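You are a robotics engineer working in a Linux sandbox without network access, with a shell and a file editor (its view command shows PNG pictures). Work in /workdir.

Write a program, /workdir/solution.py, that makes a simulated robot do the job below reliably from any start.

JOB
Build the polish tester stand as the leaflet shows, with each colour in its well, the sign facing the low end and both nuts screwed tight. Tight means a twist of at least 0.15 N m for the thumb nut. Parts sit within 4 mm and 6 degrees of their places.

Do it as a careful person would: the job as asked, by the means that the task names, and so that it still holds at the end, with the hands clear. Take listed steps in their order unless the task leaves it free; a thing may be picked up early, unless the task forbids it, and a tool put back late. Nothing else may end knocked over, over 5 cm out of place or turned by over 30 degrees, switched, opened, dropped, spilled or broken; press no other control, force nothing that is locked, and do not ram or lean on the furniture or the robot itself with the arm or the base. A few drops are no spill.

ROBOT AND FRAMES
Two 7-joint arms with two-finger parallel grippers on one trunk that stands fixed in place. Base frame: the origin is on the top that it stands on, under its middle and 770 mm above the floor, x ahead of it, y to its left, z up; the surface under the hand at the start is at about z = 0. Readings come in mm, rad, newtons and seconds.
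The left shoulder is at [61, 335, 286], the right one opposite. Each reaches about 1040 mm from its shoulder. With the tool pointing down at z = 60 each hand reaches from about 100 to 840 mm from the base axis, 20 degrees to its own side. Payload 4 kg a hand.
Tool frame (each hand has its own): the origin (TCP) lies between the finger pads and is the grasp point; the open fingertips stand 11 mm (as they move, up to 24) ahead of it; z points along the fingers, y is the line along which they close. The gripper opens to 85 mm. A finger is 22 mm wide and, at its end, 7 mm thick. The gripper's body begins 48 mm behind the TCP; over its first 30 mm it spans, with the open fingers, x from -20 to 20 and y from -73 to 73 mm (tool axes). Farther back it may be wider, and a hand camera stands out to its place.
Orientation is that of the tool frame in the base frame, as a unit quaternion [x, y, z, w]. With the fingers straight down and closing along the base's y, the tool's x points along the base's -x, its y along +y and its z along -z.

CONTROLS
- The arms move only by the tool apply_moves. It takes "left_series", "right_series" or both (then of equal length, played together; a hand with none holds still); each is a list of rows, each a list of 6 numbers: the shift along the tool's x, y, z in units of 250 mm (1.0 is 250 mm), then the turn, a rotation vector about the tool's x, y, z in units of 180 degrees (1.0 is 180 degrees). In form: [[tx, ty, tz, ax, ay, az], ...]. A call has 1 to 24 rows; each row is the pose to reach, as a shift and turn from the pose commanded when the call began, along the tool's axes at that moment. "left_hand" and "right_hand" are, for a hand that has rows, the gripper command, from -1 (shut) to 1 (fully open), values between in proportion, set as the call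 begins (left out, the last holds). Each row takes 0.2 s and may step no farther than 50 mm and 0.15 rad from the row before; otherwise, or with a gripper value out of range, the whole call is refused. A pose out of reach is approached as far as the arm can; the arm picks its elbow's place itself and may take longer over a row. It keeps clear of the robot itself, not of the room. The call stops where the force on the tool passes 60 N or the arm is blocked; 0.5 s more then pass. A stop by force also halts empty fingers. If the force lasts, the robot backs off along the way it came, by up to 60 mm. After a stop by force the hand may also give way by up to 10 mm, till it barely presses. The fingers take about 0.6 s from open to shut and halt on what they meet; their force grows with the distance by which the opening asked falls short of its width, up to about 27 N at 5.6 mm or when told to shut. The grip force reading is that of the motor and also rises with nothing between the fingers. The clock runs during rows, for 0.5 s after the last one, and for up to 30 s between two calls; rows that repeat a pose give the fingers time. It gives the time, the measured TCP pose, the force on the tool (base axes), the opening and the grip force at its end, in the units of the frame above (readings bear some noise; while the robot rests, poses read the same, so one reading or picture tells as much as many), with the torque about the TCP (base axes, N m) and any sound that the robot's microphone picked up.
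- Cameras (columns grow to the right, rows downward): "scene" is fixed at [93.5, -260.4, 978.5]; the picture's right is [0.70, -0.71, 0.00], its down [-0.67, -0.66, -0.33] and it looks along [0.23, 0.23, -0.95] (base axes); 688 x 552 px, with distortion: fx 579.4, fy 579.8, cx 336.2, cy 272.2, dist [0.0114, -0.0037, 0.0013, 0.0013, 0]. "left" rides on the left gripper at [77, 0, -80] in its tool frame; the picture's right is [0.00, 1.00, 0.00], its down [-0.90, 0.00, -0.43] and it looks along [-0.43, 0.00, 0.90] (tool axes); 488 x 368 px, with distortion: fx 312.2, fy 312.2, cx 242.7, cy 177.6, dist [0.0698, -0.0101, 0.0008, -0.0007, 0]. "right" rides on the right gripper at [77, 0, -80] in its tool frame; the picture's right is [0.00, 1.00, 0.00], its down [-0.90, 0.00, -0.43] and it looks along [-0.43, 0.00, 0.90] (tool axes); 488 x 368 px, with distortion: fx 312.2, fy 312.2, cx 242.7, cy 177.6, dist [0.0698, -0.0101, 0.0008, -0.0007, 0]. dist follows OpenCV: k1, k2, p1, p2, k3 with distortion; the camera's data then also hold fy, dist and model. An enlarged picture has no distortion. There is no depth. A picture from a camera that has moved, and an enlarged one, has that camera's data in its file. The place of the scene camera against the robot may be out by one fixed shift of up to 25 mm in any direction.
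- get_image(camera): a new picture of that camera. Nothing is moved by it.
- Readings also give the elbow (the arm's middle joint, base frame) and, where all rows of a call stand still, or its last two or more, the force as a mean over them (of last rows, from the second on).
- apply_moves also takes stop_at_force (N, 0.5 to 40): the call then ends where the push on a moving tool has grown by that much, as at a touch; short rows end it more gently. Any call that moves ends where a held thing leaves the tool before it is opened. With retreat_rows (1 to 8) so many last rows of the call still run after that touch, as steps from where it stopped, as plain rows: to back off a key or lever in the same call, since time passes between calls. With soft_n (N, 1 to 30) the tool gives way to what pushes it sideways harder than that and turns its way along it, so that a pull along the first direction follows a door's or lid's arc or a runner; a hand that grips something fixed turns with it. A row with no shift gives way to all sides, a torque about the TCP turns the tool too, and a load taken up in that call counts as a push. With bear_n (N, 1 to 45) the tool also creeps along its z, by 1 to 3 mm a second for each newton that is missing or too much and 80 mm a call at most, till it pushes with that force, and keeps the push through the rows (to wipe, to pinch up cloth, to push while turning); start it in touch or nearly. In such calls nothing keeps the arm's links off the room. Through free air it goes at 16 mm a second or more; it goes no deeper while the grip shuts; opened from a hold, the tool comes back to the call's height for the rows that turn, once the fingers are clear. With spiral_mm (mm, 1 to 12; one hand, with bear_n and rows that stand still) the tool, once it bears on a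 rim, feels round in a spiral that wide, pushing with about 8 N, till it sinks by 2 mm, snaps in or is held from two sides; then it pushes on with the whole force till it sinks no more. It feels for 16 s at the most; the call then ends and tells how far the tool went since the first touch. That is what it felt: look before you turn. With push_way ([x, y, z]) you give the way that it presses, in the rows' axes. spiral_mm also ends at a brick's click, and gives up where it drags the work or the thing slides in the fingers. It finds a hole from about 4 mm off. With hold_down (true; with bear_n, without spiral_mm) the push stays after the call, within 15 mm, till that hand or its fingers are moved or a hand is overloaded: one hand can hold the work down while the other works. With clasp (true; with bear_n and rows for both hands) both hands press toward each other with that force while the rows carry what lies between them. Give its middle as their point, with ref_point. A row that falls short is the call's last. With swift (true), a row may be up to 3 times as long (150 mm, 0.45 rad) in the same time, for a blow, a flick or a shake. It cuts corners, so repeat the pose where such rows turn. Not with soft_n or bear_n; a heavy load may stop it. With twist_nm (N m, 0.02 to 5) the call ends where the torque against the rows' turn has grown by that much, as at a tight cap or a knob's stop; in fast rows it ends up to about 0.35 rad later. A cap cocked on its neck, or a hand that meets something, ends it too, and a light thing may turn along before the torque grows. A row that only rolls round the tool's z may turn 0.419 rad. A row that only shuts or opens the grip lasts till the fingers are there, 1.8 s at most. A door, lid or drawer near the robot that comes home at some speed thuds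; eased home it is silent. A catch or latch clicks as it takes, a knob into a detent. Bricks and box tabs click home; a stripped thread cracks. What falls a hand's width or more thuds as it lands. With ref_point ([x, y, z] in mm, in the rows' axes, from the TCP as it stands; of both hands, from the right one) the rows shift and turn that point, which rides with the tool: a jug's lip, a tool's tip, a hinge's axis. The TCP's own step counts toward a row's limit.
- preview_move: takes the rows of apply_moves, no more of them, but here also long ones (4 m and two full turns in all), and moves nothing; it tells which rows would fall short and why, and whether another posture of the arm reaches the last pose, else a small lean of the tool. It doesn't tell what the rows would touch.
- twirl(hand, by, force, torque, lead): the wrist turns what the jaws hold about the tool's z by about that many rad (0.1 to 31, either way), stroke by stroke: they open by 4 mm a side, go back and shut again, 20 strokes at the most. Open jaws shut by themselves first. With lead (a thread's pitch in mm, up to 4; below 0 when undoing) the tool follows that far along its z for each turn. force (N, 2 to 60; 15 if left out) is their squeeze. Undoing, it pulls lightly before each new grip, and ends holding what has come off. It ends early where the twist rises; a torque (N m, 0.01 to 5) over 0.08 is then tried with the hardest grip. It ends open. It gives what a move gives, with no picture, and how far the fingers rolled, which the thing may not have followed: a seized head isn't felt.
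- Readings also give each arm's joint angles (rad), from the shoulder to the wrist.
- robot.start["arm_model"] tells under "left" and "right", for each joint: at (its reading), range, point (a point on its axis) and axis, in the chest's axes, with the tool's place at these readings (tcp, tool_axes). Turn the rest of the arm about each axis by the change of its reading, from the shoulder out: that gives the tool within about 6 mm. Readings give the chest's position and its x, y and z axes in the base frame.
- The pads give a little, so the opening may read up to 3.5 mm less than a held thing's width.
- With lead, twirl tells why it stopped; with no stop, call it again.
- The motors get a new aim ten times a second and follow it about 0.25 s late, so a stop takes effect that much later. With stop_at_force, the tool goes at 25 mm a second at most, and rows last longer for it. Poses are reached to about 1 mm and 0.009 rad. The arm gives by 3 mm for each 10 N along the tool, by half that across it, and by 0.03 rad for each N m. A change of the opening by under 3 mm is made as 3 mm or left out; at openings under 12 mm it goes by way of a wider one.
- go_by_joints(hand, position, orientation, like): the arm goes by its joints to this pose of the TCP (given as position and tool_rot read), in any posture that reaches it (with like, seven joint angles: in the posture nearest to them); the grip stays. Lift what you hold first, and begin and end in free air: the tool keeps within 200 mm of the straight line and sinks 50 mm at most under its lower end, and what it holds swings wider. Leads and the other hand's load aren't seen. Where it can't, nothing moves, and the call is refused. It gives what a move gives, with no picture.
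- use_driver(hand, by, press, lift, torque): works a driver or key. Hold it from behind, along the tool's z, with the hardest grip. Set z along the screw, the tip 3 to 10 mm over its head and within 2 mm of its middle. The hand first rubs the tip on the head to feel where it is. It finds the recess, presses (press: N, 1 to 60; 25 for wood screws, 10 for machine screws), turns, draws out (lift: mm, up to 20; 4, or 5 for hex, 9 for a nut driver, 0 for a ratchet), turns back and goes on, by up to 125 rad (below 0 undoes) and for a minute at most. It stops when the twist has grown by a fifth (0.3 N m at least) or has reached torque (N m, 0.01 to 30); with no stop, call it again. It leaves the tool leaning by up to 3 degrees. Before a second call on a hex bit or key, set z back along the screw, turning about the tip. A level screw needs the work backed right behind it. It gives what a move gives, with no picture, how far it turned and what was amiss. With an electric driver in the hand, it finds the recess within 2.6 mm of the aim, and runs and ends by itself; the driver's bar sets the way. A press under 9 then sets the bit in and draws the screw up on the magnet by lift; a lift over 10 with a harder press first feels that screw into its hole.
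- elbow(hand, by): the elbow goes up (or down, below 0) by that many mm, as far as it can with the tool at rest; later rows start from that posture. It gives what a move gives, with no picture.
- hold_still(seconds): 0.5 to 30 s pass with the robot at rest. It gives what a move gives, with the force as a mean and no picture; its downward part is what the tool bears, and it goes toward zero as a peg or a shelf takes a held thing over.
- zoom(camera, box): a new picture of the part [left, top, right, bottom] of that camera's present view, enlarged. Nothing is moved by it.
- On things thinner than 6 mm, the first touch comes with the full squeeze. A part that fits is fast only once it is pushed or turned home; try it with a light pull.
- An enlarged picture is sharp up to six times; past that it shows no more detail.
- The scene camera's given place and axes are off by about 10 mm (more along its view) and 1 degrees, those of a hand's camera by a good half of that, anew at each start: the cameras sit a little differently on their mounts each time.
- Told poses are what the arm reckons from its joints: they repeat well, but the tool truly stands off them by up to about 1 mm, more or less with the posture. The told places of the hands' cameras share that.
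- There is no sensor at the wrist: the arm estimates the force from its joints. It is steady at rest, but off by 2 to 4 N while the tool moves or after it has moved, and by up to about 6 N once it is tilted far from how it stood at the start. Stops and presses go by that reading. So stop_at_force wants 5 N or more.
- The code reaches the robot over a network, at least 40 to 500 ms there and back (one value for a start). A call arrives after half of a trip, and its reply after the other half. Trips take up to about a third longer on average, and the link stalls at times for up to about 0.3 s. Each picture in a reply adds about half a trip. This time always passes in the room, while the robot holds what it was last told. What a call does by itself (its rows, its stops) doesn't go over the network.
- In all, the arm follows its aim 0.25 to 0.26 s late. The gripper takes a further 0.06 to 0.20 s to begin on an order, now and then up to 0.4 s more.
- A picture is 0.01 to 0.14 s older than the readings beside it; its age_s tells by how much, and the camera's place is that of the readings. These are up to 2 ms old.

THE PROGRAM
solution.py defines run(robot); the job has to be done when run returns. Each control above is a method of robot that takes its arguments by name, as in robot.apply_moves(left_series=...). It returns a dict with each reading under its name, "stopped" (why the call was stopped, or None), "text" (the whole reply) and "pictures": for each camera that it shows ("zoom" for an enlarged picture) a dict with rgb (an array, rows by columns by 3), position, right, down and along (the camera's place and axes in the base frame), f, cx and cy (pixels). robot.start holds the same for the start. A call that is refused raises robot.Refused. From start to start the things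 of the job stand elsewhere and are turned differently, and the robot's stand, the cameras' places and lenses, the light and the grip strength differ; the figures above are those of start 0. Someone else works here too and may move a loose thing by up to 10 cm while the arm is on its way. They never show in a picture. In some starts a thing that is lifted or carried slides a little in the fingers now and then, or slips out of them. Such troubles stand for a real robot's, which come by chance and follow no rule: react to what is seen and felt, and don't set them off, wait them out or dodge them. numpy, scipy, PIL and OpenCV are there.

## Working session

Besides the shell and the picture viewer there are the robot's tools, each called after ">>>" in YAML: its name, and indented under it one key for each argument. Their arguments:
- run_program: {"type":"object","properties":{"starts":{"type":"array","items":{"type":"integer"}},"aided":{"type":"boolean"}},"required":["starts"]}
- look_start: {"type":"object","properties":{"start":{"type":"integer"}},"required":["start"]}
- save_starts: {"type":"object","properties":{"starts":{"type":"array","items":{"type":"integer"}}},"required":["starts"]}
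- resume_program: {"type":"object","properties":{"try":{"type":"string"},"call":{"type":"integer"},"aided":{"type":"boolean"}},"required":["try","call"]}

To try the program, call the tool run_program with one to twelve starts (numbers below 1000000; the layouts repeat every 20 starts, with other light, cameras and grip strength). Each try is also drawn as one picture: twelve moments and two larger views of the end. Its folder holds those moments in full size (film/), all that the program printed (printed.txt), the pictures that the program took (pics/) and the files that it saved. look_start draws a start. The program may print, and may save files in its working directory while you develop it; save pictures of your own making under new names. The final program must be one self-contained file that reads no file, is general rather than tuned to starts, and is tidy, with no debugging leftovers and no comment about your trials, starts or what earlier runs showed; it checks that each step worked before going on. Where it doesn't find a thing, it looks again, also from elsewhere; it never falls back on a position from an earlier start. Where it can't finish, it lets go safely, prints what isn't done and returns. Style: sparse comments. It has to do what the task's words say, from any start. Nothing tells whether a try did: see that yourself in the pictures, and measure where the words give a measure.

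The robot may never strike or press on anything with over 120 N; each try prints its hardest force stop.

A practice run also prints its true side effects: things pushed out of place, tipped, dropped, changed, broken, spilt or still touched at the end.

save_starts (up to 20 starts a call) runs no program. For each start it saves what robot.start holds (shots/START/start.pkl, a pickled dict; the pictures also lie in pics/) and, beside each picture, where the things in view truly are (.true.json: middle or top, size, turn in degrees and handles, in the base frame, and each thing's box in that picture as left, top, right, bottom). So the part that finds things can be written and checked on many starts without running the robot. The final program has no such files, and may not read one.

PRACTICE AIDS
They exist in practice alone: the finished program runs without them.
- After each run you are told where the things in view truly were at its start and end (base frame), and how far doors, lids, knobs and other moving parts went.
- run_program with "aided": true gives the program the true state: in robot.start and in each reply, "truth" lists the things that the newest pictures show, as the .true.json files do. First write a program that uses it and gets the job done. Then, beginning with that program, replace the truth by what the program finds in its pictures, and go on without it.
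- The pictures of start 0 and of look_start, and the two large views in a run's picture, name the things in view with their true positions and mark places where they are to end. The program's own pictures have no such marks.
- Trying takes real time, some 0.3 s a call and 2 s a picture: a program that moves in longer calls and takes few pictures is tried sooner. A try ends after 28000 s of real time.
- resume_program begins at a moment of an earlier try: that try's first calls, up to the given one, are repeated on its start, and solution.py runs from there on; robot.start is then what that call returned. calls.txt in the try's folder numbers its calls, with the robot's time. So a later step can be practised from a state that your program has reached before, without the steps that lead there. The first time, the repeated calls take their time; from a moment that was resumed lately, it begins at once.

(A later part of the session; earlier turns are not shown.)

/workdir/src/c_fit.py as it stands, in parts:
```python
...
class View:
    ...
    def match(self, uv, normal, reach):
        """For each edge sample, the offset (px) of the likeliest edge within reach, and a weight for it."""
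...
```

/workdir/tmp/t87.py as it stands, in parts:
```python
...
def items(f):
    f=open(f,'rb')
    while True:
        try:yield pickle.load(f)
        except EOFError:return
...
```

>>> run_program:
  starts: [200,203,204,205,206,208,209,210,213,216,217,219]

```text
start 200: the program ran to its end; ended at 1881 s after 865 calls; force stops 0; side effects: none; picture: runs/028_start200/film.png
truly, at the start (base frame, mm): tester stand base middle [332.0, 13.0, 14.0], turned -18.0 degrees; stepped side middle [355.0, -280.0, 93.0], turned -90.0 degrees; well tray middle [172.0, 241.0, 16.0], turned 81.0 degrees; stepped side middle [355.0, -335.0, 93.0], turned -90.0 degrees; well tray middle [254.0, 316.0, 16.0], turned 90.0 degrees; notched brace middle [323.0, 262.0, 26.0], turned -93.0 degrees; header sign middle [410.0, 230.0, 36.0], turned 84.0 degrees; red polish tester middle [438.0, -193.0, 44.0], turned 4.0 degrees; orange polish tester middle [311.0, -237.0, 44.0], turned -126.0 degrees; yellow polish tester middle [286.0, -164.0, 44.0], turned 73.0 degrees; green polish tester middle [340.0, -173.0, 44.0], turned -16.0 degrees; blue polish tester middle [126.0, -155.0, 15.0], turned -92.0 degrees; purple polish tester middle [412.0, -137.0, 44.0], turned 107.0 degrees; thumb nut middle [210.0, -218.0, 18.0], turned 171.0 degrees; thumb nut middle [219.0, -399.0, 10.0], turned 108.0 degrees; leaflet middle [649.0, -63.0, 133.0], turned -90.0 degrees
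truly, at the end (base frame, mm): tester stand base middle [332.0, 13.0, 14.0], turned -19.0 degrees; stepped side middle [261.0, 36.0, 99.0], turned -18.0 degrees; well tray middle [319.0, -28.0, 56.0], turned -18.0 degrees; stepped side middle [403.0, -10.0, 99.0], turned -19.0 degrees; well tray middle [335.0, 21.0, 90.0], turned -18.0 degrees; notched brace middle [340.0, 37.0, 64.0], turned -18.0 degrees; header sign middle [349.0, 65.0, 192.0], turned -17.0 degrees; red polish tester middle [276.0, -13.0, 88.0], turned -42.0 degrees; orange polish tester middle [319.0, -28.0, 88.0], turned -115.0 degrees; yellow polish tester middle [362.0, -43.0, 88.0], turned 10.0 degrees; green polish tester middle [293.0, 34.0, 122.0], turned 87.0 degrees; blue polish tester middle [335.0, 21.0, 122.0], turned 27.0 degrees; purple polish tester middle [377.0, 6.0, 122.0], turned -5.0 degrees; thumb nut middle [279.0, 88.0, 182.0], turned -35.0 degrees; thumb nut middle [421.0, 42.0, 182.0], turned -141.0 degrees; polish board middle [315.0, -240.0, 10.0], turned -90.0 degrees
purple tester: it slipped out of the fingers
nut: it lies otherwise than it seemed
nut: it slipped out of the fingers
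nut: it lies otherwise than it seemed
nut: it lies otherwise than it seemed
nut: it lies otherwise than it seemed
nut: it lies otherwise than it seemed
nut: it lies otherwise than it seemed
nut: it lies otherwise than it seemed

start 203: the program ran to its end; ended at 1515 s after 663 calls; force stops 0; side effects: none; picture: runs/028_start203/film.png
truly, at the start (base frame, mm): tester stand base middle [347.0, -136.0, 14.0], turned -2.0 degrees; stepped side middle [414.0, -426.0, 93.0], turned -88.0 degrees; well tray middle [257.0, 89.0, 16.0], turned -89.0 degrees; stepped side middle [415.0, -481.0, 93.0], turned -88.0 degrees; well tray middle [331.0, 90.0, 16.0], turned -89.0 degrees; notched brace middle [401.0, 91.0, 26.0], turned -89.0 degrees; header sign middle [472.0, 92.0, 36.0], turned -89.0 degrees; red polish tester middle [461.0, -300.0, 44.0], turned 29.0 degrees; orange polish tester middle [189.0, -358.0, 16.0], turned 92.0 degrees; yellow polish tester middle [355.0, -297.0, 44.0], turned -88.0 degrees; green polish tester middle [497.0, -364.0, 44.0], turned 93.0 degrees; blue polish tester middle [280.0, -300.0, 44.0], turned -88.0 degrees; purple polish tester middle [356.0, -357.0, 44.0], turned -88.0 degrees; thumb nut middle [262.0, -441.0, 18.0], turned 43.0 degrees; thumb nut middle [233.0, -512.0, 10.0], turned 63.0 degrees; leaflet middle [691.0, -158.0, 133.0], turned -94.0 degrees
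truly, at the end (base frame, mm): tester stand base middle [349.0, -139.0, 14.0], turned -3.0 degrees; stepped side middle [275.0, -134.0, 99.0], turned -3.0 degrees; well tray middle [346.0, -182.0, 56.0], turned -3.0 degrees; stepped side middle [423.0, -143.0, 99.0], turned -4.0 degrees; well tray middle [349.0, -130.0, 90.0], turned 177.0 degrees; notched brace middle [350.0, -113.0, 64.0], turned 177.0 degrees; header sign middle [351.0, -83.0, 192.0], turned -4.0 degrees; red polish tester middle [301.0, -180.0, 88.0], turned -4.0 degrees; orange polish tester middle [346.0, -182.0, 88.0], turned 72.0 degrees; yellow polish tester middle [391.0, -184.0, 88.0], turned -151.0 degrees; green polish tester middle [303.0, -127.0, 122.0], turned 150.0 degrees; blue polish tester middle [348.0, -130.0, 122.0], turned -91.0 degrees; purple polish tester middle [393.0, -134.0, 122.0], turned -167.0 degrees; thumb nut middle [278.0, -79.0, 182.0], turned 105.0 degrees; thumb nut middle [426.0, -88.0, 182.0], turned -137.0 degrees; stand parts board middle [367.0, 91.0, 10.0], turned -89.0 degrees

start 204: the program ran to its end; ended at 1187 s after 646 calls; force stops 0; side effects: none; picture: runs/028_start204/film.png
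truly, at the start (base frame, mm): tester stand base middle [334.0, -132.0, 14.0], turned -162.0 degrees; stepped side middle [417.0, -429.0, 93.0], turned -86.0 degrees; well tray middle [234.0, 95.0, 16.0], turned 94.0 degrees; stepped side middle [421.0, -484.0, 93.0], turned -86.0 degrees; well tray middle [323.0, 125.0, 16.0], turned -85.0 degrees; notched brace middle [393.0, 131.0, 26.0], turned -85.0 degrees; header sign middle [461.0, 93.0, 36.0], turned 74.0 degrees; red polish tester middle [415.0, -287.0, 44.0], turned 81.0 degrees; orange polish tester middle [183.0, -356.0, 15.0], turned 95.0 degrees; yellow polish tester middle [357.0, -331.0, 44.0], turned 174.0 degrees; green polish tester middle [484.0, -359.0, 44.0], turned 13.0 degrees; blue polish tester middle [487.0, -303.0, 44.0], turned 2.0 degrees; purple polish tester middle [427.0, -376.0, 44.0], turned -55.0 degrees; thumb nut middle [302.0, -423.0, 18.0], turned -169.0 degrees; thumb nut middle [260.0, -487.0, 18.0], turned 120.0 degrees; hair roller middle [350.0, -754.0, 133.0], turned -180.0 degrees
truly, at the end (base frame, mm): tester stand base middle [334.0, -132.0, 14.0], turned -162.0 degrees; stepped side middle [405.0, -110.0, 99.0], turned -162.0 degrees; well tray middle [338.0, -142.0, 90.0], turned 18.0 degrees; stepped side middle [265.0, -156.0, 99.0], turned -162.0 degrees; well tray middle [322.0, -93.0, 56.0], turned -162.0 degrees; notched brace middle [343.0, -158.0, 64.0], turned -162.0 degrees; header sign middle [351.0, -185.0, 192.0], turned -162.0 degrees; red polish tester middle [366.0, -79.0, 88.0], turned -159.0 degrees; orange polish tester middle [323.0, -92.0, 88.0], turned 91.0 degrees; yellow polish tester middle [279.0, -107.0, 88.0], turned 71.0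 degrees; green polish tester middle [380.0, -127.0, 122.0], turned -89.0 degrees; blue polish tester middle [338.0, -142.0, 122.0], turned 152.0 degrees; purple polish tester middle [295.0, -155.0, 122.0], turned 84.0 degrees; thumb nut middle [422.0, -162.0, 182.0], turned -180.0 degrees; thumb nut middle [281.0, -208.0, 182.0], turned -84.0 degrees; stand parts board middle [360.0, 128.0, 10.0], turned -85.0 degrees
nut: it doesn't look as expected

start 205: the program ran to its end; ended at 1500 s after 765 calls; force stops 0; side effects: none; picture: runs/028_start205/film.png
truly, at the start (base frame, mm): tester stand base middle [328.0, 93.0, 14.0], turned -63.0 degrees; stepped side middle [405.0, -230.0, 93.0], turned -90.0 degrees; well tray middle [227.0, 337.0, 16.0], turned -90.0 degrees; stepped side middle [405.0, -285.0, 93.0], turned -90.0 degrees; well tray middle [300.0, 352.0, 16.0], turned -90.0 degrees; notched brace middle [371.0, 337.0, 26.0], turned -90.0 degrees; header sign middle [464.0, 334.0, 36.0], turned -102.0 degrees; red polish tester middle [487.0, -152.0, 44.0], turned -154.0 degrees; orange polish tester middle [526.0, -91.0, 33.0], turned 90.0 degrees; yellow polish tester middle [350.0, -100.0, 44.0], turned -90.0 degrees; green polish tester middle [174.0, -134.0, 16.0], turned 94.0 degrees; blue polish tester middle [409.0, -147.0, 44.0], turned 175.0 degrees; purple polish tester middle [286.0, -119.0, 44.0], turned 112.0 degrees; thumb nut middle [345.0, -181.0, 18.0], turned 55.0 degrees; thumb nut middle [293.0, -304.0, 18.0], turned 162.0 degrees; polish board middle [365.0, -190.0, 10.0], turned -90.0 degrees
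truly, at the end (base frame, mm): tester stand base middle [328.0, 93.0, 14.0], turned -63.0 degrees; stepped side middle [295.0, 159.0, 99.0], turned -63.0 degrees; well tray middle [336.0, 96.0, 90.0], turned 116.0 degrees; stepped side middle [361.0, 27.0, 99.0], turned -63.0 degrees; well tray middle [290.0, 74.0, 56.0], turned 116.0 degrees; notched brace middle [351.0, 105.0, 64.0], turned -63.0 degrees; header sign middle [378.0, 117.0, 192.0], turned -63.0 degrees; red polish tester middle [271.0, 116.0, 88.0], turned -159.0 degrees; orange polish tester middle [291.0, 74.0, 88.0], turned -72.0 degrees; yellow polish tester middle [309.0, 34.0, 88.0], turned -94.0 degrees; green polish tester middle [317.0, 136.0, 122.0], turned -20.0 degrees; blue polish tester middle [336.0, 95.0, 122.0], turned 51.0 degrees; purple polish tester middle [356.0, 57.0, 122.0], turned -12.0 degrees; thumb nut middle [344.0, 184.0, 182.0], turned -123.0 degrees; thumb nut middle [410.0, 52.0, 182.0], turned 8.0 degrees; stand parts board middle [338.0, 337.0, 10.0], turned -90.0 degrees
side: it slipped out of the fingers
brace: it doesn't go in from this grip
orange tester: it doesn't go in from this grip
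green tester: it lies otherwise than it seemed
nut: it doesn't look as expected

start 206: the program ran to its end; ended at 1300 s after 627 calls; force stops 0; side effects: none; picture: runs/028_start206/film.png
truly, at the start (base frame, mm): tester stand base middle [212.0, -126.0, 14.0], turned 150.0 degrees; stepped side middle [305.0, -430.0, 93.0], turned -90.0 degrees; well tray middle [125.0, 155.0, 16.0], turned 71.0 degrees; stepped side middle [305.0, -485.0, 93.0], turned -90.0 degrees; well tray middle [218.0, 113.0, 16.0], turned -90.0 degrees; notched brace middle [288.0, 114.0, 26.0], turned -90.0 degrees; header sign middle [434.0, 123.0, 8.0], turned -94.0 degrees; red polish tester middle [311.0, -287.0, 44.0], turned -155.0 degrees; orange polish tester middle [154.0, -334.0, 44.0], turned 2.0 degrees; yellow polish tester middle [374.0, -353.0, 44.0], turned -157.0 degrees; green polish tester middle [249.0, -290.0, 44.0], turned -50.0 degrees; blue polish tester middle [286.0, -387.0, 44.0], turned -159.0 degrees; purple polish tester middle [220.0, -384.0, 44.0], turned -178.0 degrees; thumb nut middle [170.0, -425.0, 18.0], turned -90.0 degrees; thumb nut middle [164.0, -504.0, 18.0], turned -134.0 degrees; leaflet middle [547.0, -51.0, 133.0], turned -95.0 degrees
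truly, at the end (base frame, mm): tester stand base middle [211.0, -126.0, 14.0], turned 150.0 degrees; stepped side middle [275.0, -163.0, 99.0], turned 150.0 degrees; well tray middle [233.0, -90.0, 56.0], turned -30.0 degrees; stepped side middle [147.0, -90.0, 99.0], turned 150.0 degrees; well tray middle [207.0, -135.0, 90.0], turned 150.0 degrees; notched brace middle [198.0, -149.0, 64.0], turned -30.0 degrees; header sign middle [183.0, -174.0, 192.0], turned 150.0 degrees; red polish tester middle [271.0, -113.0, 88.0], turned 84.0 degrees; orange polish tester middle [232.0, -92.0, 88.0], turned -104.0 degrees; yellow polish tester middle [194.0, -68.0, 88.0], turned 39.0 degrees; green polish tester middle [246.0, -159.0, 122.0], turned 174.0 degrees; blue polish tester middle [206.0, -136.0, 122.0], turned -129.0 degrees; purple polish tester middle [168.0, -114.0, 122.0], turned 77.0 degrees; thumb nut middle [120.0, -137.0, 182.0], turned -73.0 degrees; thumb nut middle [248.0, -211.0, 182.0], turned -157.0 degrees; stand parts board middle [254.0, 114.0, 10.0], turned -90.0 degrees
nut: it doesn't look as expected

start 208: the program ran to its end; ended at 964 s after 551 calls; force stops 0; side effects: none; picture: runs/028_start208/film.png
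truly, at the start (base frame, mm): tester stand base middle [281.0, 72.0, 14.0], turned -93.0 degrees; stepped side middle [355.0, -280.0, 93.0], turned -90.0 degrees; well tray middle [177.0, 286.0, 16.0], turned 75.0 degrees; stepped side middle [355.0, -335.0, 93.0], turned -90.0 degrees; well tray middle [278.0, 300.0, 16.0], turned -90.0 degrees; notched brace middle [348.0, 300.0, 26.0], turned -90.0 degrees; header sign middle [442.0, 252.0, 36.0], turned -78.0 degrees; red polish tester middle [375.0, -150.0, 44.0], turned -90.0 degrees; orange polish tester middle [202.0, -214.0, 44.0], turned -96.0 degrees; yellow polish tester middle [438.0, -201.0, 44.0], turned -110.0 degrees; green polish tester middle [338.0, -214.0, 44.0], turned -62.0 degrees; blue polish tester middle [187.0, -160.0, 44.0], turned 33.0 degrees; purple polish tester middle [269.0, -176.0, 44.0], turned -113.0 degrees; thumb nut middle [205.0, -270.0, 18.0], turned 147.0 degrees; thumb nut middle [207.0, -348.0, 18.0], turned -27.0 degrees; leaflet middle [615.0, 70.0, 133.0], turned -82.0 degrees
truly, at the end (base frame, mm): tester stand base middle [280.0, 72.0, 14.0], turned -93.0 degrees; stepped side middle [284.0, 146.0, 99.0], turned -93.0 degrees; well tray middle [289.0, 71.0, 90.0], turned 88.0 degrees; stepped side middle [277.0, -2.0, 99.0], turned -93.0 degrees; well tray middle [237.0, 75.0, 56.0], turned -93.0 degrees; notched brace middle [306.0, 71.0, 64.0], turned 87.0 degrees; header sign middle [336.0, 70.0, 192.0], turned -92.0 degrees; red polish tester middle [239.0, 121.0, 88.0], turned 177.0 degrees; orange polish tester middle [237.0, 74.0, 88.0], turned -159.0 degrees; yellow polish tester middle [234.0, 29.0, 88.0], turned -142.0 degrees; green polish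 tester middle [290.0, 116.0, 122.0], turned -154.0 degrees; blue polish tester middle [288.0, 72.0, 122.0], turned -89.0 degrees; purple polish tester middle [288.0, 25.0, 122.0], turned 125.0 degrees; thumb nut middle [331.0, -5.0, 182.0], turned -138.0 degrees; thumb nut middle [339.0, 143.0, 182.0], turned -175.0 degrees; polish board middle [315.0, -240.0, 10.0], turned -90.0 degrees

start 209: the program ran to its end; ended at 1309 s after 662 calls; force stops 0; side effects: none; picture: runs/028_start209/film.png
truly, at the start (base frame, mm): tester stand base middle [227.0, -94.0, 14.0], turned 8.0 degrees; stepped side middle [305.0, -430.0, 93.0], turned -90.0 degrees; well tray middle [151.0, 181.0, 16.0], turned -97.0 degrees; stepped side middle [305.0, -485.0, 93.0], turned -90.0 degrees; well tray middle [234.0, 175.0, 16.0], turned 78.0 degrees; notched brace middle [294.0, 164.0, 26.0], turned -97.0 degrees; header sign middle [388.0, 177.0, 36.0], turned -97.0 degrees; red polish tester middle [393.0, -302.0, 44.0], turned 57.0 degrees; orange polish tester middle [290.0, -364.0, 44.0], turned -84.0 degrees; yellow polish tester middle [239.0, -305.0, 44.0], turned 115.0 degrees; green polish tester middle [350.0, -362.0, 44.0], turned -172.0 degrees; blue polish tester middle [175.0, -300.0, 44.0], turned -90.0 degrees; purple polish tester middle [229.0, -388.0, 44.0], turned -37.0 degrees; thumb nut middle [170.0, -425.0, 18.0], turned -90.0 degrees; leaflet middle [581.0, -144.0, 133.0], turned -94.0 degrees; polish board middle [265.0, -390.0, 10.0], turned -90.0 degrees
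truly, at the end (base frame, mm): tester stand base middle [228.0, -94.0, 14.0], turned 8.0 degrees; stepped side middle [154.0, -105.0, 99.0], turned 8.0 degrees; well tray middle [226.0, -86.0, 90.0], turned -172.0 degrees; stepped side middle [301.0, -84.0, 99.0], turned 8.0 degrees; well tray middle [234.0, -137.0, 56.0], turned -172.0 degrees; notched brace middle [224.0, -69.0, 64.0], turned -172.0 degrees; header sign middle [220.0, -40.0, 192.0], turned 9.0 degrees; red polish tester middle [188.0, -142.0, 88.0], turned 110.0 degrees; orange polish tester middle [234.0, -136.0, 88.0], turned 180.0 degrees; yellow polish tester middle [279.0, -131.0, 88.0], turned 93.0 degrees; green polish tester middle [180.0, -92.0, 122.0], turned -42.0 degrees; blue polish tester middle [227.0, -86.0, 122.0], turned -141.0 degrees; purple polish tester middle [272.0, -80.0, 122.0], turned -102.0 degrees; thumb nut middle [294.0, -30.0, 182.0], turned 134.0 degrees; thumb nut middle [146.0, -50.0, 182.0], turned 75.0 degrees; stand parts board middle [260.0, 168.0, 10.0], turned -97.0 degrees
truly, parts that move: sand satin eyeshadow palette lid turns from 0 (shut) to 115 (open) degrees: -0 at the start, -0 to -0 on the way, -0 at the end; white drawer unit top drawer slides from 0 (shut) to 250 (open) mm: -0 at the start, -0 to -0 on the way, -0 at the end
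brace: it doesn't go in from this grip

start 210: the program ran to its end; ended at 1072 s after 551 calls; force stops 0; side effects: none; picture: runs/028_start210/film.png
truly, at the start (base frame, mm): tester stand base middle [269.0, 41.0, 14.0], turned 28.0 degrees; stepped side middle [365.0, -277.0, 93.0], turned -85.0 degrees; well tray middle [182.0, 286.0, 16.0], turned -91.0 degrees; stepped side middle [370.0, -332.0, 93.0], turned -85.0 degrees; well tray middle [271.0, 304.0, 16.0], turned -101.0 degrees; notched brace middle [326.0, 285.0, 26.0], turned -91.0 degrees; header sign middle [411.0, 337.0, 36.0], turned -107.0 degrees; red polish tester middle [374.0, -146.0, 44.0], turned -85.0 degrees; orange polish tester middle [230.0, -218.0, 44.0], turned -85.0 degrees; yellow polish tester middle [300.0, -152.0, 44.0], turned -85.0 degrees; green polish tester middle [424.0, -175.0, 44.0], turned -91.0 degrees; blue polish tester middle [356.0, -211.0, 44.0], turned 87.0 degrees; purple polish tester middle [432.0, -232.0, 44.0], turned 85.0 degrees; thumb nut middle [216.0, -178.0, 18.0], turned 5.0 degrees; thumb nut middle [213.0, -362.0, 18.0], turned 100.0 degrees; leaflet middle [624.0, 26.0, 133.0], turned -84.0 degrees
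truly, at the end (base frame, mm): tester stand base middle [270.0, 40.0, 14.0], turned 28.0 degrees; stepped side middle [205.0, 5.0, 99.0], turned 28.0 degrees; well tray middle [265.0, 47.0, 90.0], turned -152.0 degrees; stepped side middle [335.0, 75.0, 99.0], turned 28.0 degrees; well tray middle [290.0, 1.0, 56.0], turned -152.0 degrees; notched brace middle [258.0, 62.0, 64.0], turned 28.0 degrees; header sign middle [243.0, 88.0, 192.0], turned 29.0 degrees; red polish tester middle [250.0, -20.0, 88.0], turned -85.0 degrees; orange polish tester middle [289.0, 1.0, 88.0], turned -43.0 degrees; yellow polish tester middle [330.0, 21.0, 88.0], turned -132.0 degrees; green polish tester middle [226.0, 24.0, 122.0], turned -34.0 degrees; blue polish tester middle [265.0, 46.0, 122.0], turned 115.0 degrees; purple polish tester middle [305.0, 67.0, 122.0], turned 69.0 degrees; thumb nut middle [309.0, 124.0, 182.0], turned -14.0 degrees; thumb nut middle [179.0, 53.0, 182.0], turned 54.0 degrees; stand parts board middle [292.0, 285.0, 10.0], turned -91.0 degrees
truly, parts that move: white drawer unit top drawer slides from 0 (shut) to 250 (open) mm: -0 at the start, -0 to -0 on the way, -0 at the end

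start 213: the program ran to its end; ended at 1402 s after 689 calls; force stops 0; side effects: none; picture: runs/028_start213/film.png
truly, at the start (base frame, mm): tester stand base middle [313.0, 48.0, 14.0], turned 91.0 degrees; stepped side middle [405.0, -230.0, 93.0], turned -90.0 degrees; well tray middle [261.0, 311.0, 16.0], turned -86.0 degrees; stepped side middle [405.0, -285.0, 93.0], turned -90.0 degrees; well tray middle [335.0, 316.0, 16.0], turned -86.0 degrees; notched brace middle [405.0, 321.0, 26.0], turned -86.0 degrees; header sign middle [476.0, 326.0, 36.0], turned -86.0 degrees; red polish tester middle [425.0, -100.0, 44.0], turned -90.0 degrees; orange polish tester middle [325.0, -94.0, 44.0], turned -166.0 degrees; yellow polish tester middle [334.0, -191.0, 44.0], turned -158.0 degrees; green polish tester middle [476.0, -138.0, 44.0], turned 45.0 degrees; blue polish tester middle [275.0, -100.0, 44.0], turned -90.0 degrees; purple polish tester middle [401.0, -167.0, 44.0], turned 67.0 degrees; thumb nut middle [280.0, -232.0, 18.0], turned -31.0 degrees; thumb nut middle [287.0, -345.0, 10.0], turned 24.0 degrees; polish board middle [365.0, -190.0, 10.0], turned -90.0 degrees
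truly, at the end (base frame, mm): tester stand base middle [312.0, 48.0, 14.0], turned 91.0 degrees; stepped side middle [314.0, -26.0, 99.0], turned 91.0 degrees; well tray middle [354.0, 49.0, 56.0], turned -89.0 degrees; stepped side middle [310.0, 121.0, 99.0], turned 91.0 degrees; well tray middle [302.0, 48.0, 90.0], turned -89.0 degrees; notched brace middle [286.0, 47.0, 64.0], turned 91.0 degrees; header sign middle [257.0, 46.0, 192.0], turned 91.0 degrees; red polish tester middle [356.0, 5.0, 88.0], turned -29.0 degrees; orange polish tester middle [353.0, 50.0, 88.0], turned -74.0 degrees; yellow polish tester middle [353.0, 95.0, 88.0], turned -7.0 degrees; green polish tester middle [303.0, 3.0, 122.0], turned 91.0 degrees; blue polish tester middle [303.0, 49.0, 122.0], turned -148.0 degrees; purple polish tester middle [303.0, 92.0, 122.0], turned 114.0 degrees; thumb nut middle [259.0, -27.0, 182.0], turned -70.0 degrees; thumb nut middle [255.0, 120.0, 182.0], turned -78.0 degrees; polish board middle [365.0, -190.0, 10.0], turned -90.0 degrees
brace: it doesn't go in from this grip
nut: it lies otherwise than it seemed

start 216: the program ran to its end; ended at 1044 s after 572 calls; force stops 0; side effects: none; picture: runs/028_start216/film.png
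truly, at the start (base frame, mm): tester stand base middle [345.0, 95.0, 14.0], turned -112.0 degrees; stepped side middle [405.0, -230.0, 93.0], turned -90.0 degrees; well tray middle [233.0, 384.0, 16.0], turned 78.0 degrees; stepped side middle [405.0, -285.0, 93.0], turned -90.0 degrees; well tray middle [323.0, 345.0, 16.0], turned -85.0 degrees; notched brace middle [393.0, 351.0, 26.0], turned -85.0 degrees; header sign middle [467.0, 324.0, 36.0], turned 102.0 degrees; red polish tester middle [536.0, -85.0, 25.0], turned 97.0 degrees; orange polish tester middle [237.0, -152.0, 44.0], turned -72.0 degrees; yellow polish tester middle [366.0, -181.0, 44.0], turned -80.0 degrees; green polish tester middle [348.0, -101.0, 44.0], turned -172.0 degrees; blue polish tester middle [419.0, -109.0, 44.0], turned 128.0 degrees; purple polish tester middle [256.0, -90.0, 44.0], turned 125.0 degrees; thumb nut middle [291.0, -238.0, 18.0], turned -125.0 degrees; thumb nut middle [270.0, -285.0, 18.0], turned -90.0 degrees; polish board middle [365.0, -190.0, 10.0], turned -90.0 degrees
truly, at the end (base frame, mm): tester stand base middle [344.0, 96.0, 14.0], turned -112.0 degrees; stepped side middle [372.0, 164.0, 99.0], turned -112.0 degrees; well tray middle [304.0, 112.0, 56.0], turned 68.0 degrees; stepped side middle [317.0, 28.0, 99.0], turned -112.0 degrees; well tray middle [352.0, 92.0, 90.0], turned 68.0 degrees; notched brace middle [368.0, 86.0, 64.0], turned 68.0 degrees; header sign middle [396.0, 74.0, 192.0], turned -112.0 degrees; red polish tester middle [322.0, 155.0, 88.0], turned -22.0 degrees; orange polish tester middle [304.0, 112.0, 88.0], turned -139.0 degrees; yellow polish tester middle [287.0, 71.0, 88.0], turned -161.0 degrees; green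 polish tester middle [367.0, 133.0, 122.0], turned -178.0 degrees; blue polish tester middle [353.0, 93.0, 122.0], turned -149.0 degrees; purple polish tester middle [335.0, 49.0, 122.0], turned -123.0 degrees; thumb nut middle [423.0, 143.0, 182.0], turned 82.0 degrees; thumb nut middle [368.0, 7.0, 182.0], turned 84.0 degrees; stand parts board middle [359.0, 348.0, 10.0], turned -85.0 degrees

start 217: the program ran to its end; ended at 1427 s after 729 calls; force stops 0; side effects: none; picture: runs/028_start217/film.png
truly, at the start (base frame, mm): tester stand base middle [303.0, 31.0, 14.0], turned 162.0 degrees; stepped side middle [355.0, -280.0, 93.0], turned -90.0 degrees; well tray middle [183.0, 260.0, 16.0], turned -86.0 degrees; stepped side middle [355.0, -335.0, 93.0], turned -90.0 degrees; well tray middle [257.0, 265.0, 16.0], turned -86.0 degrees; notched brace middle [327.0, 271.0, 26.0], turned -86.0 degrees; header sign middle [420.0, 334.0, 36.0], turned -131.0 degrees; red polish tester middle [219.0, -222.0, 44.0], turned -72.0 degrees; orange polish tester middle [126.0, -200.0, 16.0], turned -93.0 degrees; yellow polish tester middle [319.0, -138.0, 44.0], turned -40.0 degrees; green polish tester middle [403.0, -220.0, 44.0], turned -180.0 degrees; blue polish tester middle [250.0, -157.0, 44.0], turned 44.0 degrees; purple polish tester middle [288.0, -238.0, 44.0], turned 128.0 degrees; thumb nut middle [220.0, -275.0, 18.0], turned -90.0 degrees; thumb nut middle [211.0, -396.0, 10.0], turned -120.0 degrees; leaflet middle [596.0, -27.0, 133.0], turned -89.0 degrees
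truly, at the end (base frame, mm): tester stand base middle [303.0, 30.0, 14.0], turned 161.0 degrees; stepped side middle [373.0, 6.0, 99.0], turned 161.0 degrees; well tray middle [317.0, 70.0, 56.0], turned -19.0 degrees; stepped side middle [234.0, 54.0, 99.0], turned 161.0 degrees; well tray middle [300.0, 21.0, 90.0], turned -19.0 degrees; notched brace middle [295.0, 5.0, 64.0], turned -19.0 degrees; header sign middle [285.0, -22.0, 192.0], turned 161.0 degrees; red polish tester middle [359.0, 55.0, 88.0], turned 149.0 degrees; orange polish tester middle [317.0, 69.0, 88.0], turned -112.0 degrees; yellow polish tester middle [274.0, 85.0, 88.0], turned 167.0 degrees; green polish tester middle [343.0, 5.0, 122.0], turned 45.0 degrees; blue polish tester middle [301.0, 20.0, 122.0], turned 130.0 degrees; purple polish tester middle [259.0, 36.0, 122.0], turned -146.0 degrees; thumb nut middle [355.0, -46.0, 182.0], turned -93.0 degrees; thumb nut middle [216.0, 2.0, 182.0], turned 127.0 degrees; polish board middle [315.0, -240.0, 10.0], turned -90.0 degrees
orange tester: it slipped out of the fingers
nut: it lies otherwise than it seemed
nut: it doesn't look as expected

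start 219: the program ran to its end; ended at 1602 s after 699 calls; force stops 0; side effects: none; picture: runs/028_start219/film.png
truly, at the start (base frame, mm): tester stand base middle [285.0, -118.0, 14.0], turned -13.0 degrees; stepped side middle [295.0, -421.0, 93.0], turned -88.0 degrees; well tray middle [145.0, 119.0, 16.0], turned -93.0 degrees; stepped side middle [297.0, -476.0, 93.0], turned -88.0 degrees; well tray middle [219.0, 115.0, 16.0], turned -93.0 degrees; notched brace middle [289.0, 111.0, 26.0], turned -93.0 degrees; header sign middle [348.0, 154.0, 36.0], turned 80.0 degrees; red polish tester middle [282.0, -293.0, 44.0], turned 179.0 degrees; orange polish tester middle [158.0, -363.0, 44.0], turned -119.0 degrees; yellow polish tester middle [267.0, -365.0, 44.0], turned -171.0 degrees; green polish tester middle [313.0, -351.0, 44.0], turned -88.0 degrees; blue polish tester middle [233.0, -290.0, 44.0], turned -9.0 degrees; purple polish tester middle [424.0, -303.0, 15.0], turned -89.0 degrees; thumb nut middle [220.0, -340.0, 18.0], turned -151.0 degrees; thumb nut middle [179.0, -499.0, 18.0], turned 126.0 degrees; leaflet middle [556.0, -165.0, 133.0], turned -90.0 degrees
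truly, at the end (base frame, mm): tester stand base middle [285.0, -119.0, 14.0], turned -13.0 degrees; stepped side middle [213.0, -103.0, 99.0], turned -13.0 degrees; well tray middle [286.0, -111.0, 90.0], turned 167.0 degrees; stepped side middle [357.0, -136.0, 99.0], turned -14.0 degrees; well tray middle [275.0, -162.0, 56.0], turned -13.0 degrees; notched brace middle [291.0, -94.0, 64.0], turned 167.0 degrees; header sign middle [297.0, -66.0, 192.0], turned -13.0 degrees; red polish tester middle [231.0, -153.0, 88.0], turned 92.0 degrees; orange polish tester middle [276.0, -162.0, 88.0], turned -132.0 degrees; yellow polish tester middle [319.0, -173.0, 88.0], turned 73.0 degrees; green polish tester middle [243.0, -103.0, 122.0], turned 113.0 degrees; blue polish tester middle [285.0, -112.0, 122.0], turned -81.0 degrees; purple polish tester middle [331.0, -123.0, 122.0], turned 122.0 degrees; thumb nut middle [370.0, -83.0, 182.0], turned 18.0 degrees; thumb nut middle [225.0, -49.0, 182.0], turned -129.0 degrees; stand parts board middle [255.0, 113.0, 10.0], turned -93.0 degrees
purple tester: it doesn't look as expected
purple tester: it slipped out of the fingers
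```

```bash
cd /workdir && cat > tmp/chk028.py <<'E'
import numpy as np
# base(x,y,yaw); sides; low tray; high tray; brace; sign; R O Y G B P; nuts  (x,y,z[,yaw]) copied from the run's "truly, at the end" lines
D={200:[(332,13,-19),(261,36,99,-18),(403,-10,99,-19),(319,-28,56,-18),(335,21,90,-18),(340,37,64,-18),(349,65,192,-17),(276,-13,88),(319,-28,88),(362,-43,88),(293,34,122),(335,21,122),(377,6,122),(279,88,182),(421,42,182)],
203:[(349,-139,-3),(275,-134,99,-3),(423,-143,99,-4),(346,-182,56,-3),(349,-130,90,177),(350,-113,64,177),(351,-83,192,-4),(301,-180,88),(346,-182,88),(391,-184,88),(303,-127,122),(348,-130,122),(393,-134,122),(278,-79,182),(426,-88,182)],
204:[(334,-132,-162),(405,-110,99,-162),(265,-156,99,-162),(322,-93,56,-162),(338,-142,90,18),(343,-158,64,-162),(351,-185,192,-162),(366,-79,88),(323,-92,88),(279,-107,88),(380,-127,122),(338,-142,122),(295,-155,122),(422,-162,182),(281,-208,182)],
205:[(328,93,-63),(295,159,99,-63),(361,27,99,-63),(290,74,56,116),(336,96,90,116),(351,105,64,-63),(378,117,192,-63),(271,116,88),(291,74,88),(309,34,88),(317,136,122),(336,95,122),(356,57,122),(344,184,182),(410,52,182)],
206:[(211,-126,150),(275,-163,99,150),(147,-90,99,150),(233,-90,56,-30),(207,-135,90,150),(198,-149,64,-30),(183,-174,192,150),(271,-113,88),(232,-92,88),(194,-68,88),(246,-159,122),(206,-136,122),(168,-114,122),(120,-137,182),(248,-211,182)],
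208:[(280,72,-93),(284,146,99,-93),(277,-2,99,-93),(237,75,56,-93),(289,71,90,88),(306,71,64,87),(336,70,192,-92),(239,121,88),(237,74,88),(234,29,88),(290,116,122),(288,72,122),(288,25,122),(331,-5,182),(339,143,182)],
209:[(228,-94,8),(154,-105,99,8),(301,-84,99,8),(234,-137,56,-172),(226,-86,90,-172),(224,-69,64,-172),(220,-40,192,9),(188,-142,88),(234,-136,88),(279,-131,88),(180,-92,122),(227,-86,122),(272,-80,122),(294,-30,182),(146,-50,182)],
210:[(270,40,28),(205,5,99,28),(335,75,99,28),(290,1,56,-152),(265,47,90,-152),(258,62,64,28),(243,88,192,29),(250,-20,88),(289,1,88),(330,21,88),(226,24,122),(265,46,122),(305,67,122),(309,124,182),(179,53,182)],
213:[(312,48,91),(314,-26,99,91),(310,121,99,91),(354,49,56,-89),(302,48,90,-89),(286,47,64,91),(257,46,192,91),(356,5,88),(353,50,88),(353,95,88),(303,3,122),(303,49,122),(303,92,122),(259,-27,182),(255,120,182)],
216:[(344,96,-112),(372,164,99,-112),(317,28,99,-112),(304,112,56,68),(352,92,90,68),(368,86,64,68),(396,74,192,-112),(322,155,88),(304,112,88),(287,71,88),(367,133,122),(353,93,122),(335,49,122),(423,143,182),(368,7,182)],
217:[(303,30,161),(373,6,99,161),(234,54,99,161),(317,70,56,-19),(300,21,90,-19),(295,5,64,-19),(285,-22,192,161),(359,55,88),(317,69,88),(274,85,88),(343,5,122),(301,20,122),(259,36,122),(355,-46,182),(216,2,182)],
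219:[(285,-119,-13),(213,-103,99,-13),(357,-136,99,-14),(275,-162,56,-13),(286,-111,90,167),(291,-94,64,167),(297,-66,192,-13),(231,-153,88),(276,-162,88),(319,-173,88),(243,-103,122),(285,-112,122),(331,-123,122),(370,-83,182),(225,-49,182)]}
N=[('side',74,0,99),('side',74,0,99),('low',0,-43,56),('high',0,9,90),('brace',0,26,64),('sign',0,55,192)]+[(c,x,y,z) for cs,y,z in (('ROY',-43,88),('GBP',9,122)) for c,x in zip(cs,(-45,0,45))]+[('nut',74,55,182)]*2
for s,(b,*ps) in D.items():
    a=np.radians(b[2]);R=np.array([[np.cos(a),np.sin(a)],[-np.sin(a),np.cos(a)]]);e=[];w=[];sg=[]
    for (n,*t),p in zip(N,ps):
        q=R@(np.array(p[:2])-b[:2])
        if n in('side','nut'):sg.append(np.sign(q[0]));q[0]=abs(q[0])
        e.append((round(float(np.linalg.norm(np.r_[q,p[2]]-t)),1),n))
        if len(p)>3:m=360 if n in('side','sign') else 180;w.append(abs((p[3]-b[2]+m/2)%m-m/2))
    print(s,'worst',max(e),'yaw',max(w),sum(sg[:2])==0==sum(sg[2:]))
E
python3 tmp/chk028.py; for d in runs/028_start*; do echo $d $(grep twirl $d/calls.txt | awk '{print $1}' | tr '\n' ' ') last $(tail -1 $d/calls.txt | awk '{print $1}'); done; cmp solution.py runs/028_start200/solution.py && echo same
```

```text
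200 worst (2.2, 'G') yaw 2.0 True
203 worst (2.2, 'P') yaw 1.0 True
204 worst (3.1, 'R') yaw 0.0 True
205 worst (3.0, 'R') yaw 1.0 True
206 worst (3.3, 'O') yaw 0.0 True
208 worst (2.1, 'P') yaw 1.0 True
209 worst (2.3, 'G') yaw 1.0 True
210 worst (2.8, 'G') yaw 1.0 True
213 worst (2.4, 'O') yaw 0.0 True
216 worst (2.6, 'G') yaw 0.0 True
217 worst (1.9, 'G') yaw 0.0 True
219 worst (2.9, 'G') yaw 1.0 True
runs/028_start200 502 507 517 528 536 541 554 559 564 572 775 809 820 825 837 842 847 852 last 865
runs/028_start203 472 482 493 578 618 636 641 649 last 663
runs/028_start204 472 482 487 492 500 630 last 646
runs/028_start205 547 552 564 569 574 582 691 701 706 711 719 727 737 742 747 752 last 765
runs/028_start206 429 469 474 486 606 611 last 627
runs/028_start208 429 537 last 551
runs/028_start209 433 493 503 508 513 518 615 646 last 661
runs/028_start210 378 432 532 537 last 551
runs/028_start213 466 471 481 489 500 651 667 675 last 689
runs/028_start216 385 445 559 last 572
runs/028_start217 472 491 683 702 713 last 729
runs/028_start219 477 482 500 522 542 554 559 564 569 647 678 683 last 699
same
```

View /workdir/runs/028_start200/film.png

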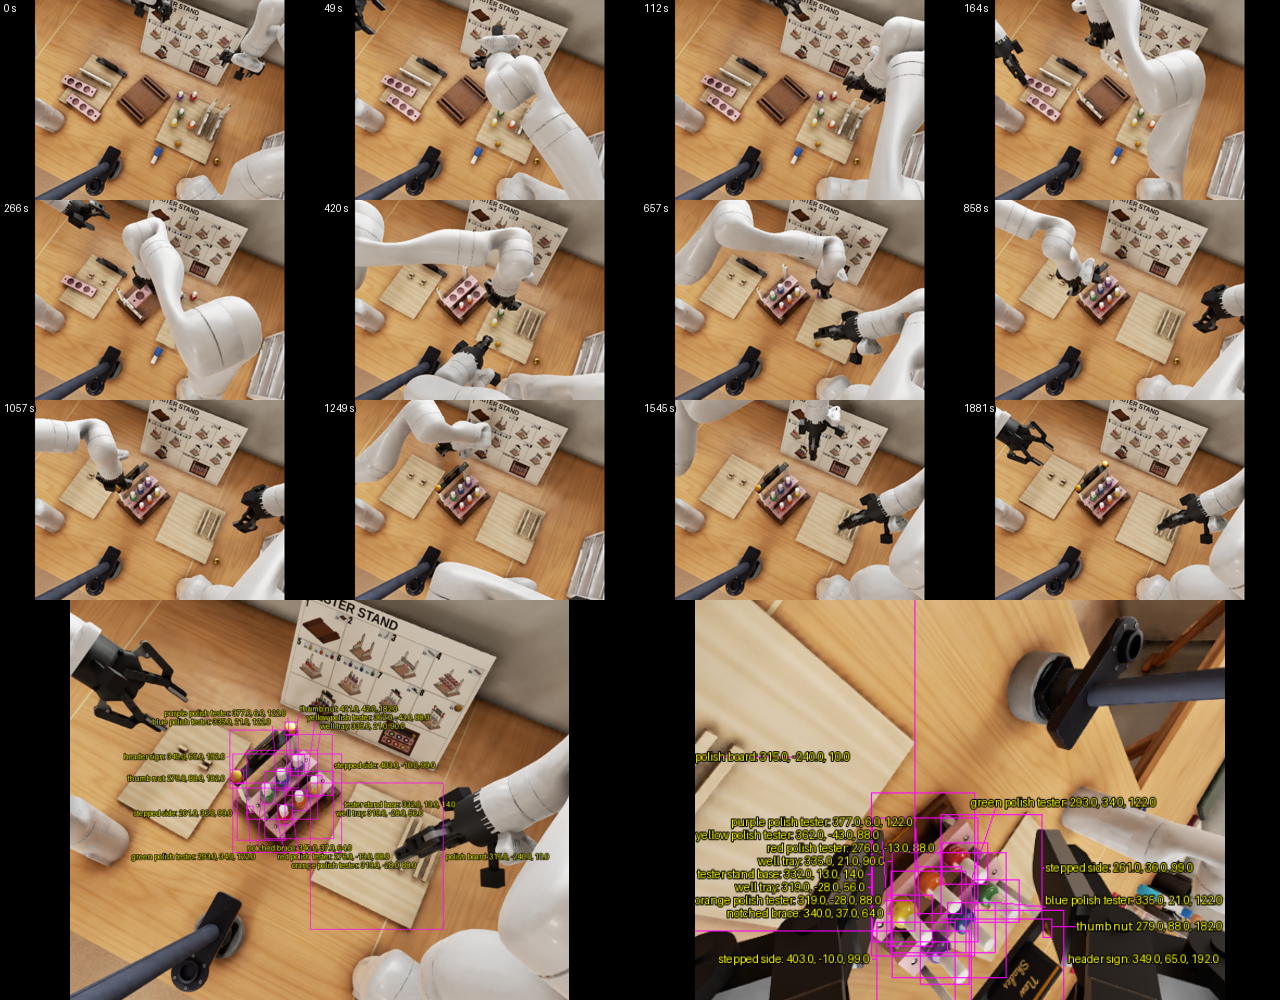

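```bash
cd /workdir && head -3 runs/028_start200/calls.txt; cat > tmp/t90.py <<'E'
import glob,sys,re,os
for d in sorted(sum((glob.glob(g) for g in sys.argv[1:]),[])):
    C=[l.split() for l in open(d+'/calls.txt') if l.split()[0].isdigit()]
    C=[(int(c[0]),float(c[1]),c[-1]) for c in C]
    tw=[k for k,c in enumerate(C) if c[2]=='twirl']
    if not tw:continue
    res={}
    if os.path.exists(d+'/log.txt'):
        for l in open(d+'/log.txt'):
            m=re.match(r'\[(\d+) \d+s\] twirl (.*)',l)
            if m:res[int(m[1])]='T' if 'torque asked' in m[2] else '-'
    out=[]
    for k in tw:
        nxt=[c[2][0] for c in C[k+1:k+3]]
        out.append('%d:%.1f%s%s'%(C[k][0],C[k][1]-C[k-1][1],res.get(C[k][0],''),'|' if nxt==['a','z'] else ''))
    print(d[5:],' '.join(out))
E
python3 tmp/t90.py 'runs/028*' 'runs/025*' 'runs/024*'
```

```text
1 5.5 s apply_moves
2 5.7 s zoom
3 8.7 s apply_moves
024_start141 500:12.2T| 612:15.0- 622:14.0T|
024_start142 414:6.2- 431:13.1T| 469:6.3- 483:6.3- 537:12.1T|
024_start147 354:6.2- 359:6.1- 393:6.0- 438:12.0T| 500:6.0- 540:6.3- 545:7.6- 550:11.5T|
024_start148 511:6.4- 536:6.2- 564:12.3T| 625:6.1- 645:6.1- 658:6.2- 675:12.0T|
024_start150 369:6.2- 429:7.0- 434:8.0- 450:7.4- 472:14.8- 477:15.0- 482:15.0- 487:14.9-| 590:6.3- 618:6.8- 623:6.9- 628:6.8- 633:14.4T|
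024_start152 408:7.3- 418:6.6- 423:6.4- 428:11.6T| 462:6.0- 528:6.1- 536:12.6T|
024_start159 453:13.9T| 579:15.8- 584:15.3- 594:6.8- 599:6.8- 604:6.9- 609:11.8T|
025_start160 498:11.6T| 601:11.9T|
025_start163 459:11.8T| 564:11.8T|
025_start164 512:13.6T| 632:12.3T|
025_start165 404:6.1- 432:6.1- 468:13.4T| 569:13.5T|
025_start166 472:7.5- 485:12.3T| 607:6.6- 620:14.7- 625:15.2- 633:11.9T|
025_start168 476:12.0T| 592:11.4T|
025_start169 451:13.4T| 574:12.3T|
025_start177 426:6.2- 454:12.1T| 615:12.3T|
028_start200 502:7.1 507:7.4 517:8.0 528:15.1 536:14.8 541:15.1 554:15.0 559:14.8 564:15.0 572:14.9| 775:6.2 809:5.9 820:7.4 825:7.1 837:6.8 842:6.9 847:6.8 852:11.7|
028_start203 472:6.9 482:7.0 493:12.2| 578:6.5 618:7.1 636:15.0 641:14.5 649:12.5|
028_start204 472:15.3 482:15.3 487:15.4 492:15.1 500:11.9| 630:13.3|
028_start205 547:14.4 552:14.4 564:15.0 569:14.5 574:14.8 582:13.0| 691:6.0 701:7.0 706:7.2 711:7.3 719:15.1 727:15.1 737:14.6 742:15.2 747:15.2 752:13.8|
028_start206 429:6.3 469:6.2 474:7.9 486:11.7| 606:7.7 611:12.2|
028_start208 429:11.8| 537:11.4|
028_start209 433:6.2 493:15.0 503:15.0 508:14.8 513:15.1 518:11.8| 615:6.1 646:12.4|
028_start210 378:6.2 432:11.9| 532:6.8 537:12.1|
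028_start213 466:7.4 471:6.9 481:6.9 489:6.9 500:11.7| 651:6.6 667:6.9 675:12.1|
028_start216 385:6.1 445:12.3| 559:11.6|
028_start217 472:6.7 491:11.9| 683:7.4 702:6.7 713:11.8|
028_start219 477:6.5 482:6.3 500:6.3 522:6.4 542:15.6 554:15.4 559:15.1 564:7.0 569:12.1| 647:6.4 678:7.1 683:13.4|
```

```bash
cd /workdir && grep -n "twirl\|stroke" runs/024_start150/log.txt | sed -n 1,200p | awk -F'[][ ]' '$2>=425 && $2<=490' | cut -c1-420; echo; grep "twirl\|stroke" runs/024_start159/log.txt | awk -F'[][ ]' '$2>=570' | cut -c1-420
```

```text
381:[427 840s] stroke stopped in row 5 (left hand): the torque grew by the amount asked; the commanded pose is now the measured one torque -0.03 -> 0.07 rolled 1.60 [ 2.4  1.2 -0.3] gap 25.2
383:[429 849s] twirl fingers rolled: 0.803 / strokes: 1
385:[432 854s] stroke stopped in row 2 (left hand): the torque grew by the amount asked; the commanded pose is now the measured one torque -0.01 -> -0.12 rolled 0.15 [0.8 1.5 1.7] gap 25.2
387:[434 864s] twirl fingers rolled: 0.803 / strokes: 1
392:[442 878s] stroke None torque 0.10 -> 0.32 rolled 1.92 [-0.6  3.2  0.7] gap 25.5
394:[445 886s] stroke None torque 0.12 -> 0.28 rolled 1.92 [-0.9  3.7  1.1] gap 25.5
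396:[448 891s] stroke stopped in row 2 (left hand): the torque grew by the amount asked; the commanded pose is now the measured one torque -0.06 -> -0.01 rolled 0.19 [-2.2 -0.2  0.4] gap 25.2
398:[450 901s] twirl fingers rolled: 0.803 / strokes: 1
400:[453 908s] stroke None torque 0.07 -> 0.24 rolled 1.91 [ 0.5  4.3 -0.1] gap 25.5
402:[456 916s] stroke None torque 0.09 -> 0.26 rolled 1.91 [-1.2  1.3 -0.7] gap 25.5
404:[459 923s] stroke None torque 0.21 -> 0.21 rolled 1.91 [ 0.3  1.7 -0.3] gap 25.5
406:[462 932s] stroke None torque 0.14 -> 0.08 rolled 1.92 [ 2.5  1.2 -0.8] gap 25.5
411:[470 945s] stroke stopped in row 2 (left hand): the torque grew by the amount asked; the commanded pose is now the measured one torque 0.08 -> 0.01 rolled 0.31 [ 1.2  2.2 -1.8] gap 25.2
413:[472 961s] twirl fingers rolled: 0.803 / strokes: 2
415:[475 967s] stroke stopped in row 3 (left hand): the torque grew by the amount asked; the commanded pose is now the measured one torque 0.04 -> -0.13 rolled 0.89 [-2.4  3.4  0.3] gap 25.5
417:[477 984s] twirl fingers rolled: 0.803 / strokes: 2
419:[480 992s] stroke stopped in row 5 (left hand): the torque grew by the amount asked; the commanded pose is now the measured one torque 0.08 -> 0.21 rolled 1.92 [-0.3  3.8 -1.4] gap 25.5
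421:[482 1010s] twirl fingers rolled: 0.803 / strokes: 2
423:[485 1017s] stroke stopped in row 5 (left hand): the torque grew by the amount asked; the commanded pose is now the measured one torque 0.00 -> 0.04 rolled 1.91 [-1.4  2.3 -0.2] gap 25.2
425:[487 1035s] twirl fingers rolled: 0.803 / strokes: 2

[571 1130s] stroke None torque -0.01 -> -0.01 rolled 1.92 [2.2 3.9 1.1] gap 25.5
[574 1138s] stroke None torque 0.00 -> 0.04 rolled 1.92 [1.1 1.5 2.4] gap 26.0
[577 1144s] stroke stopped in row 5 (right hand): the torque grew by the amount asked; the commanded pose is now the measured one torque 0.08 -> 0.02 rolled 1.83 [3.9 3.  0.9] gap 26.0
[579 1163s] twirl fingers rolled: 0.803 / strokes: 2
[582 1168s] stroke stopped in row 2 (right hand): the torque grew by the amount asked; the commanded pose is now the measured one torque 0.03 -> -0.12 rolled 0.22 [1.  1.6 2. ] gap 25.5
[584 1185s] twirl fingers rolled: 0.803 / strokes: 2
[592 1195s] stroke stopped in row 2 (right hand): the torque grew by the amount asked; the commanded pose is now the measured one torque -0.04 -> -0.14 rolled 0.18 [1.5 2.4 1.5] gap 25.2
[594 1204s] twirl fingers rolled: 0.803 / strokes: 1
[597 1209s] stroke stopped in row 2 (right hand): the torque grew by the amount asked; the commanded pose is now the measured one torque -0.04 -> -0.06 rolled 0.25 [2.1 2.7 0.6] gap 25.5
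[599 1218s] twirl fingers rolled: 0.803 / strokes: 1
[602 1222s] stroke stopped in row 2 (right hand): the torque grew by the amount asked; the commanded pose is now the measured one torque 0.07 -> -0.02 rolled 0.32 [0.8 1.7 2.6] gap 25.5
[604 1231s] twirl fingers rolled: 0.803 / strokes: 1
[607 1236s] stroke stopped in row 2 (right hand): the torque grew by the amount asked; the commanded pose is now the measured one torque 0.10 -> -0.08 rolled 0.31 [1.7 3.1 1.2] gap 25.5
[609 1250s] twirl fingers rolled: 0.017 / strokes: 2 / stopped: the twist at the wrist rose to the torque asked for
```

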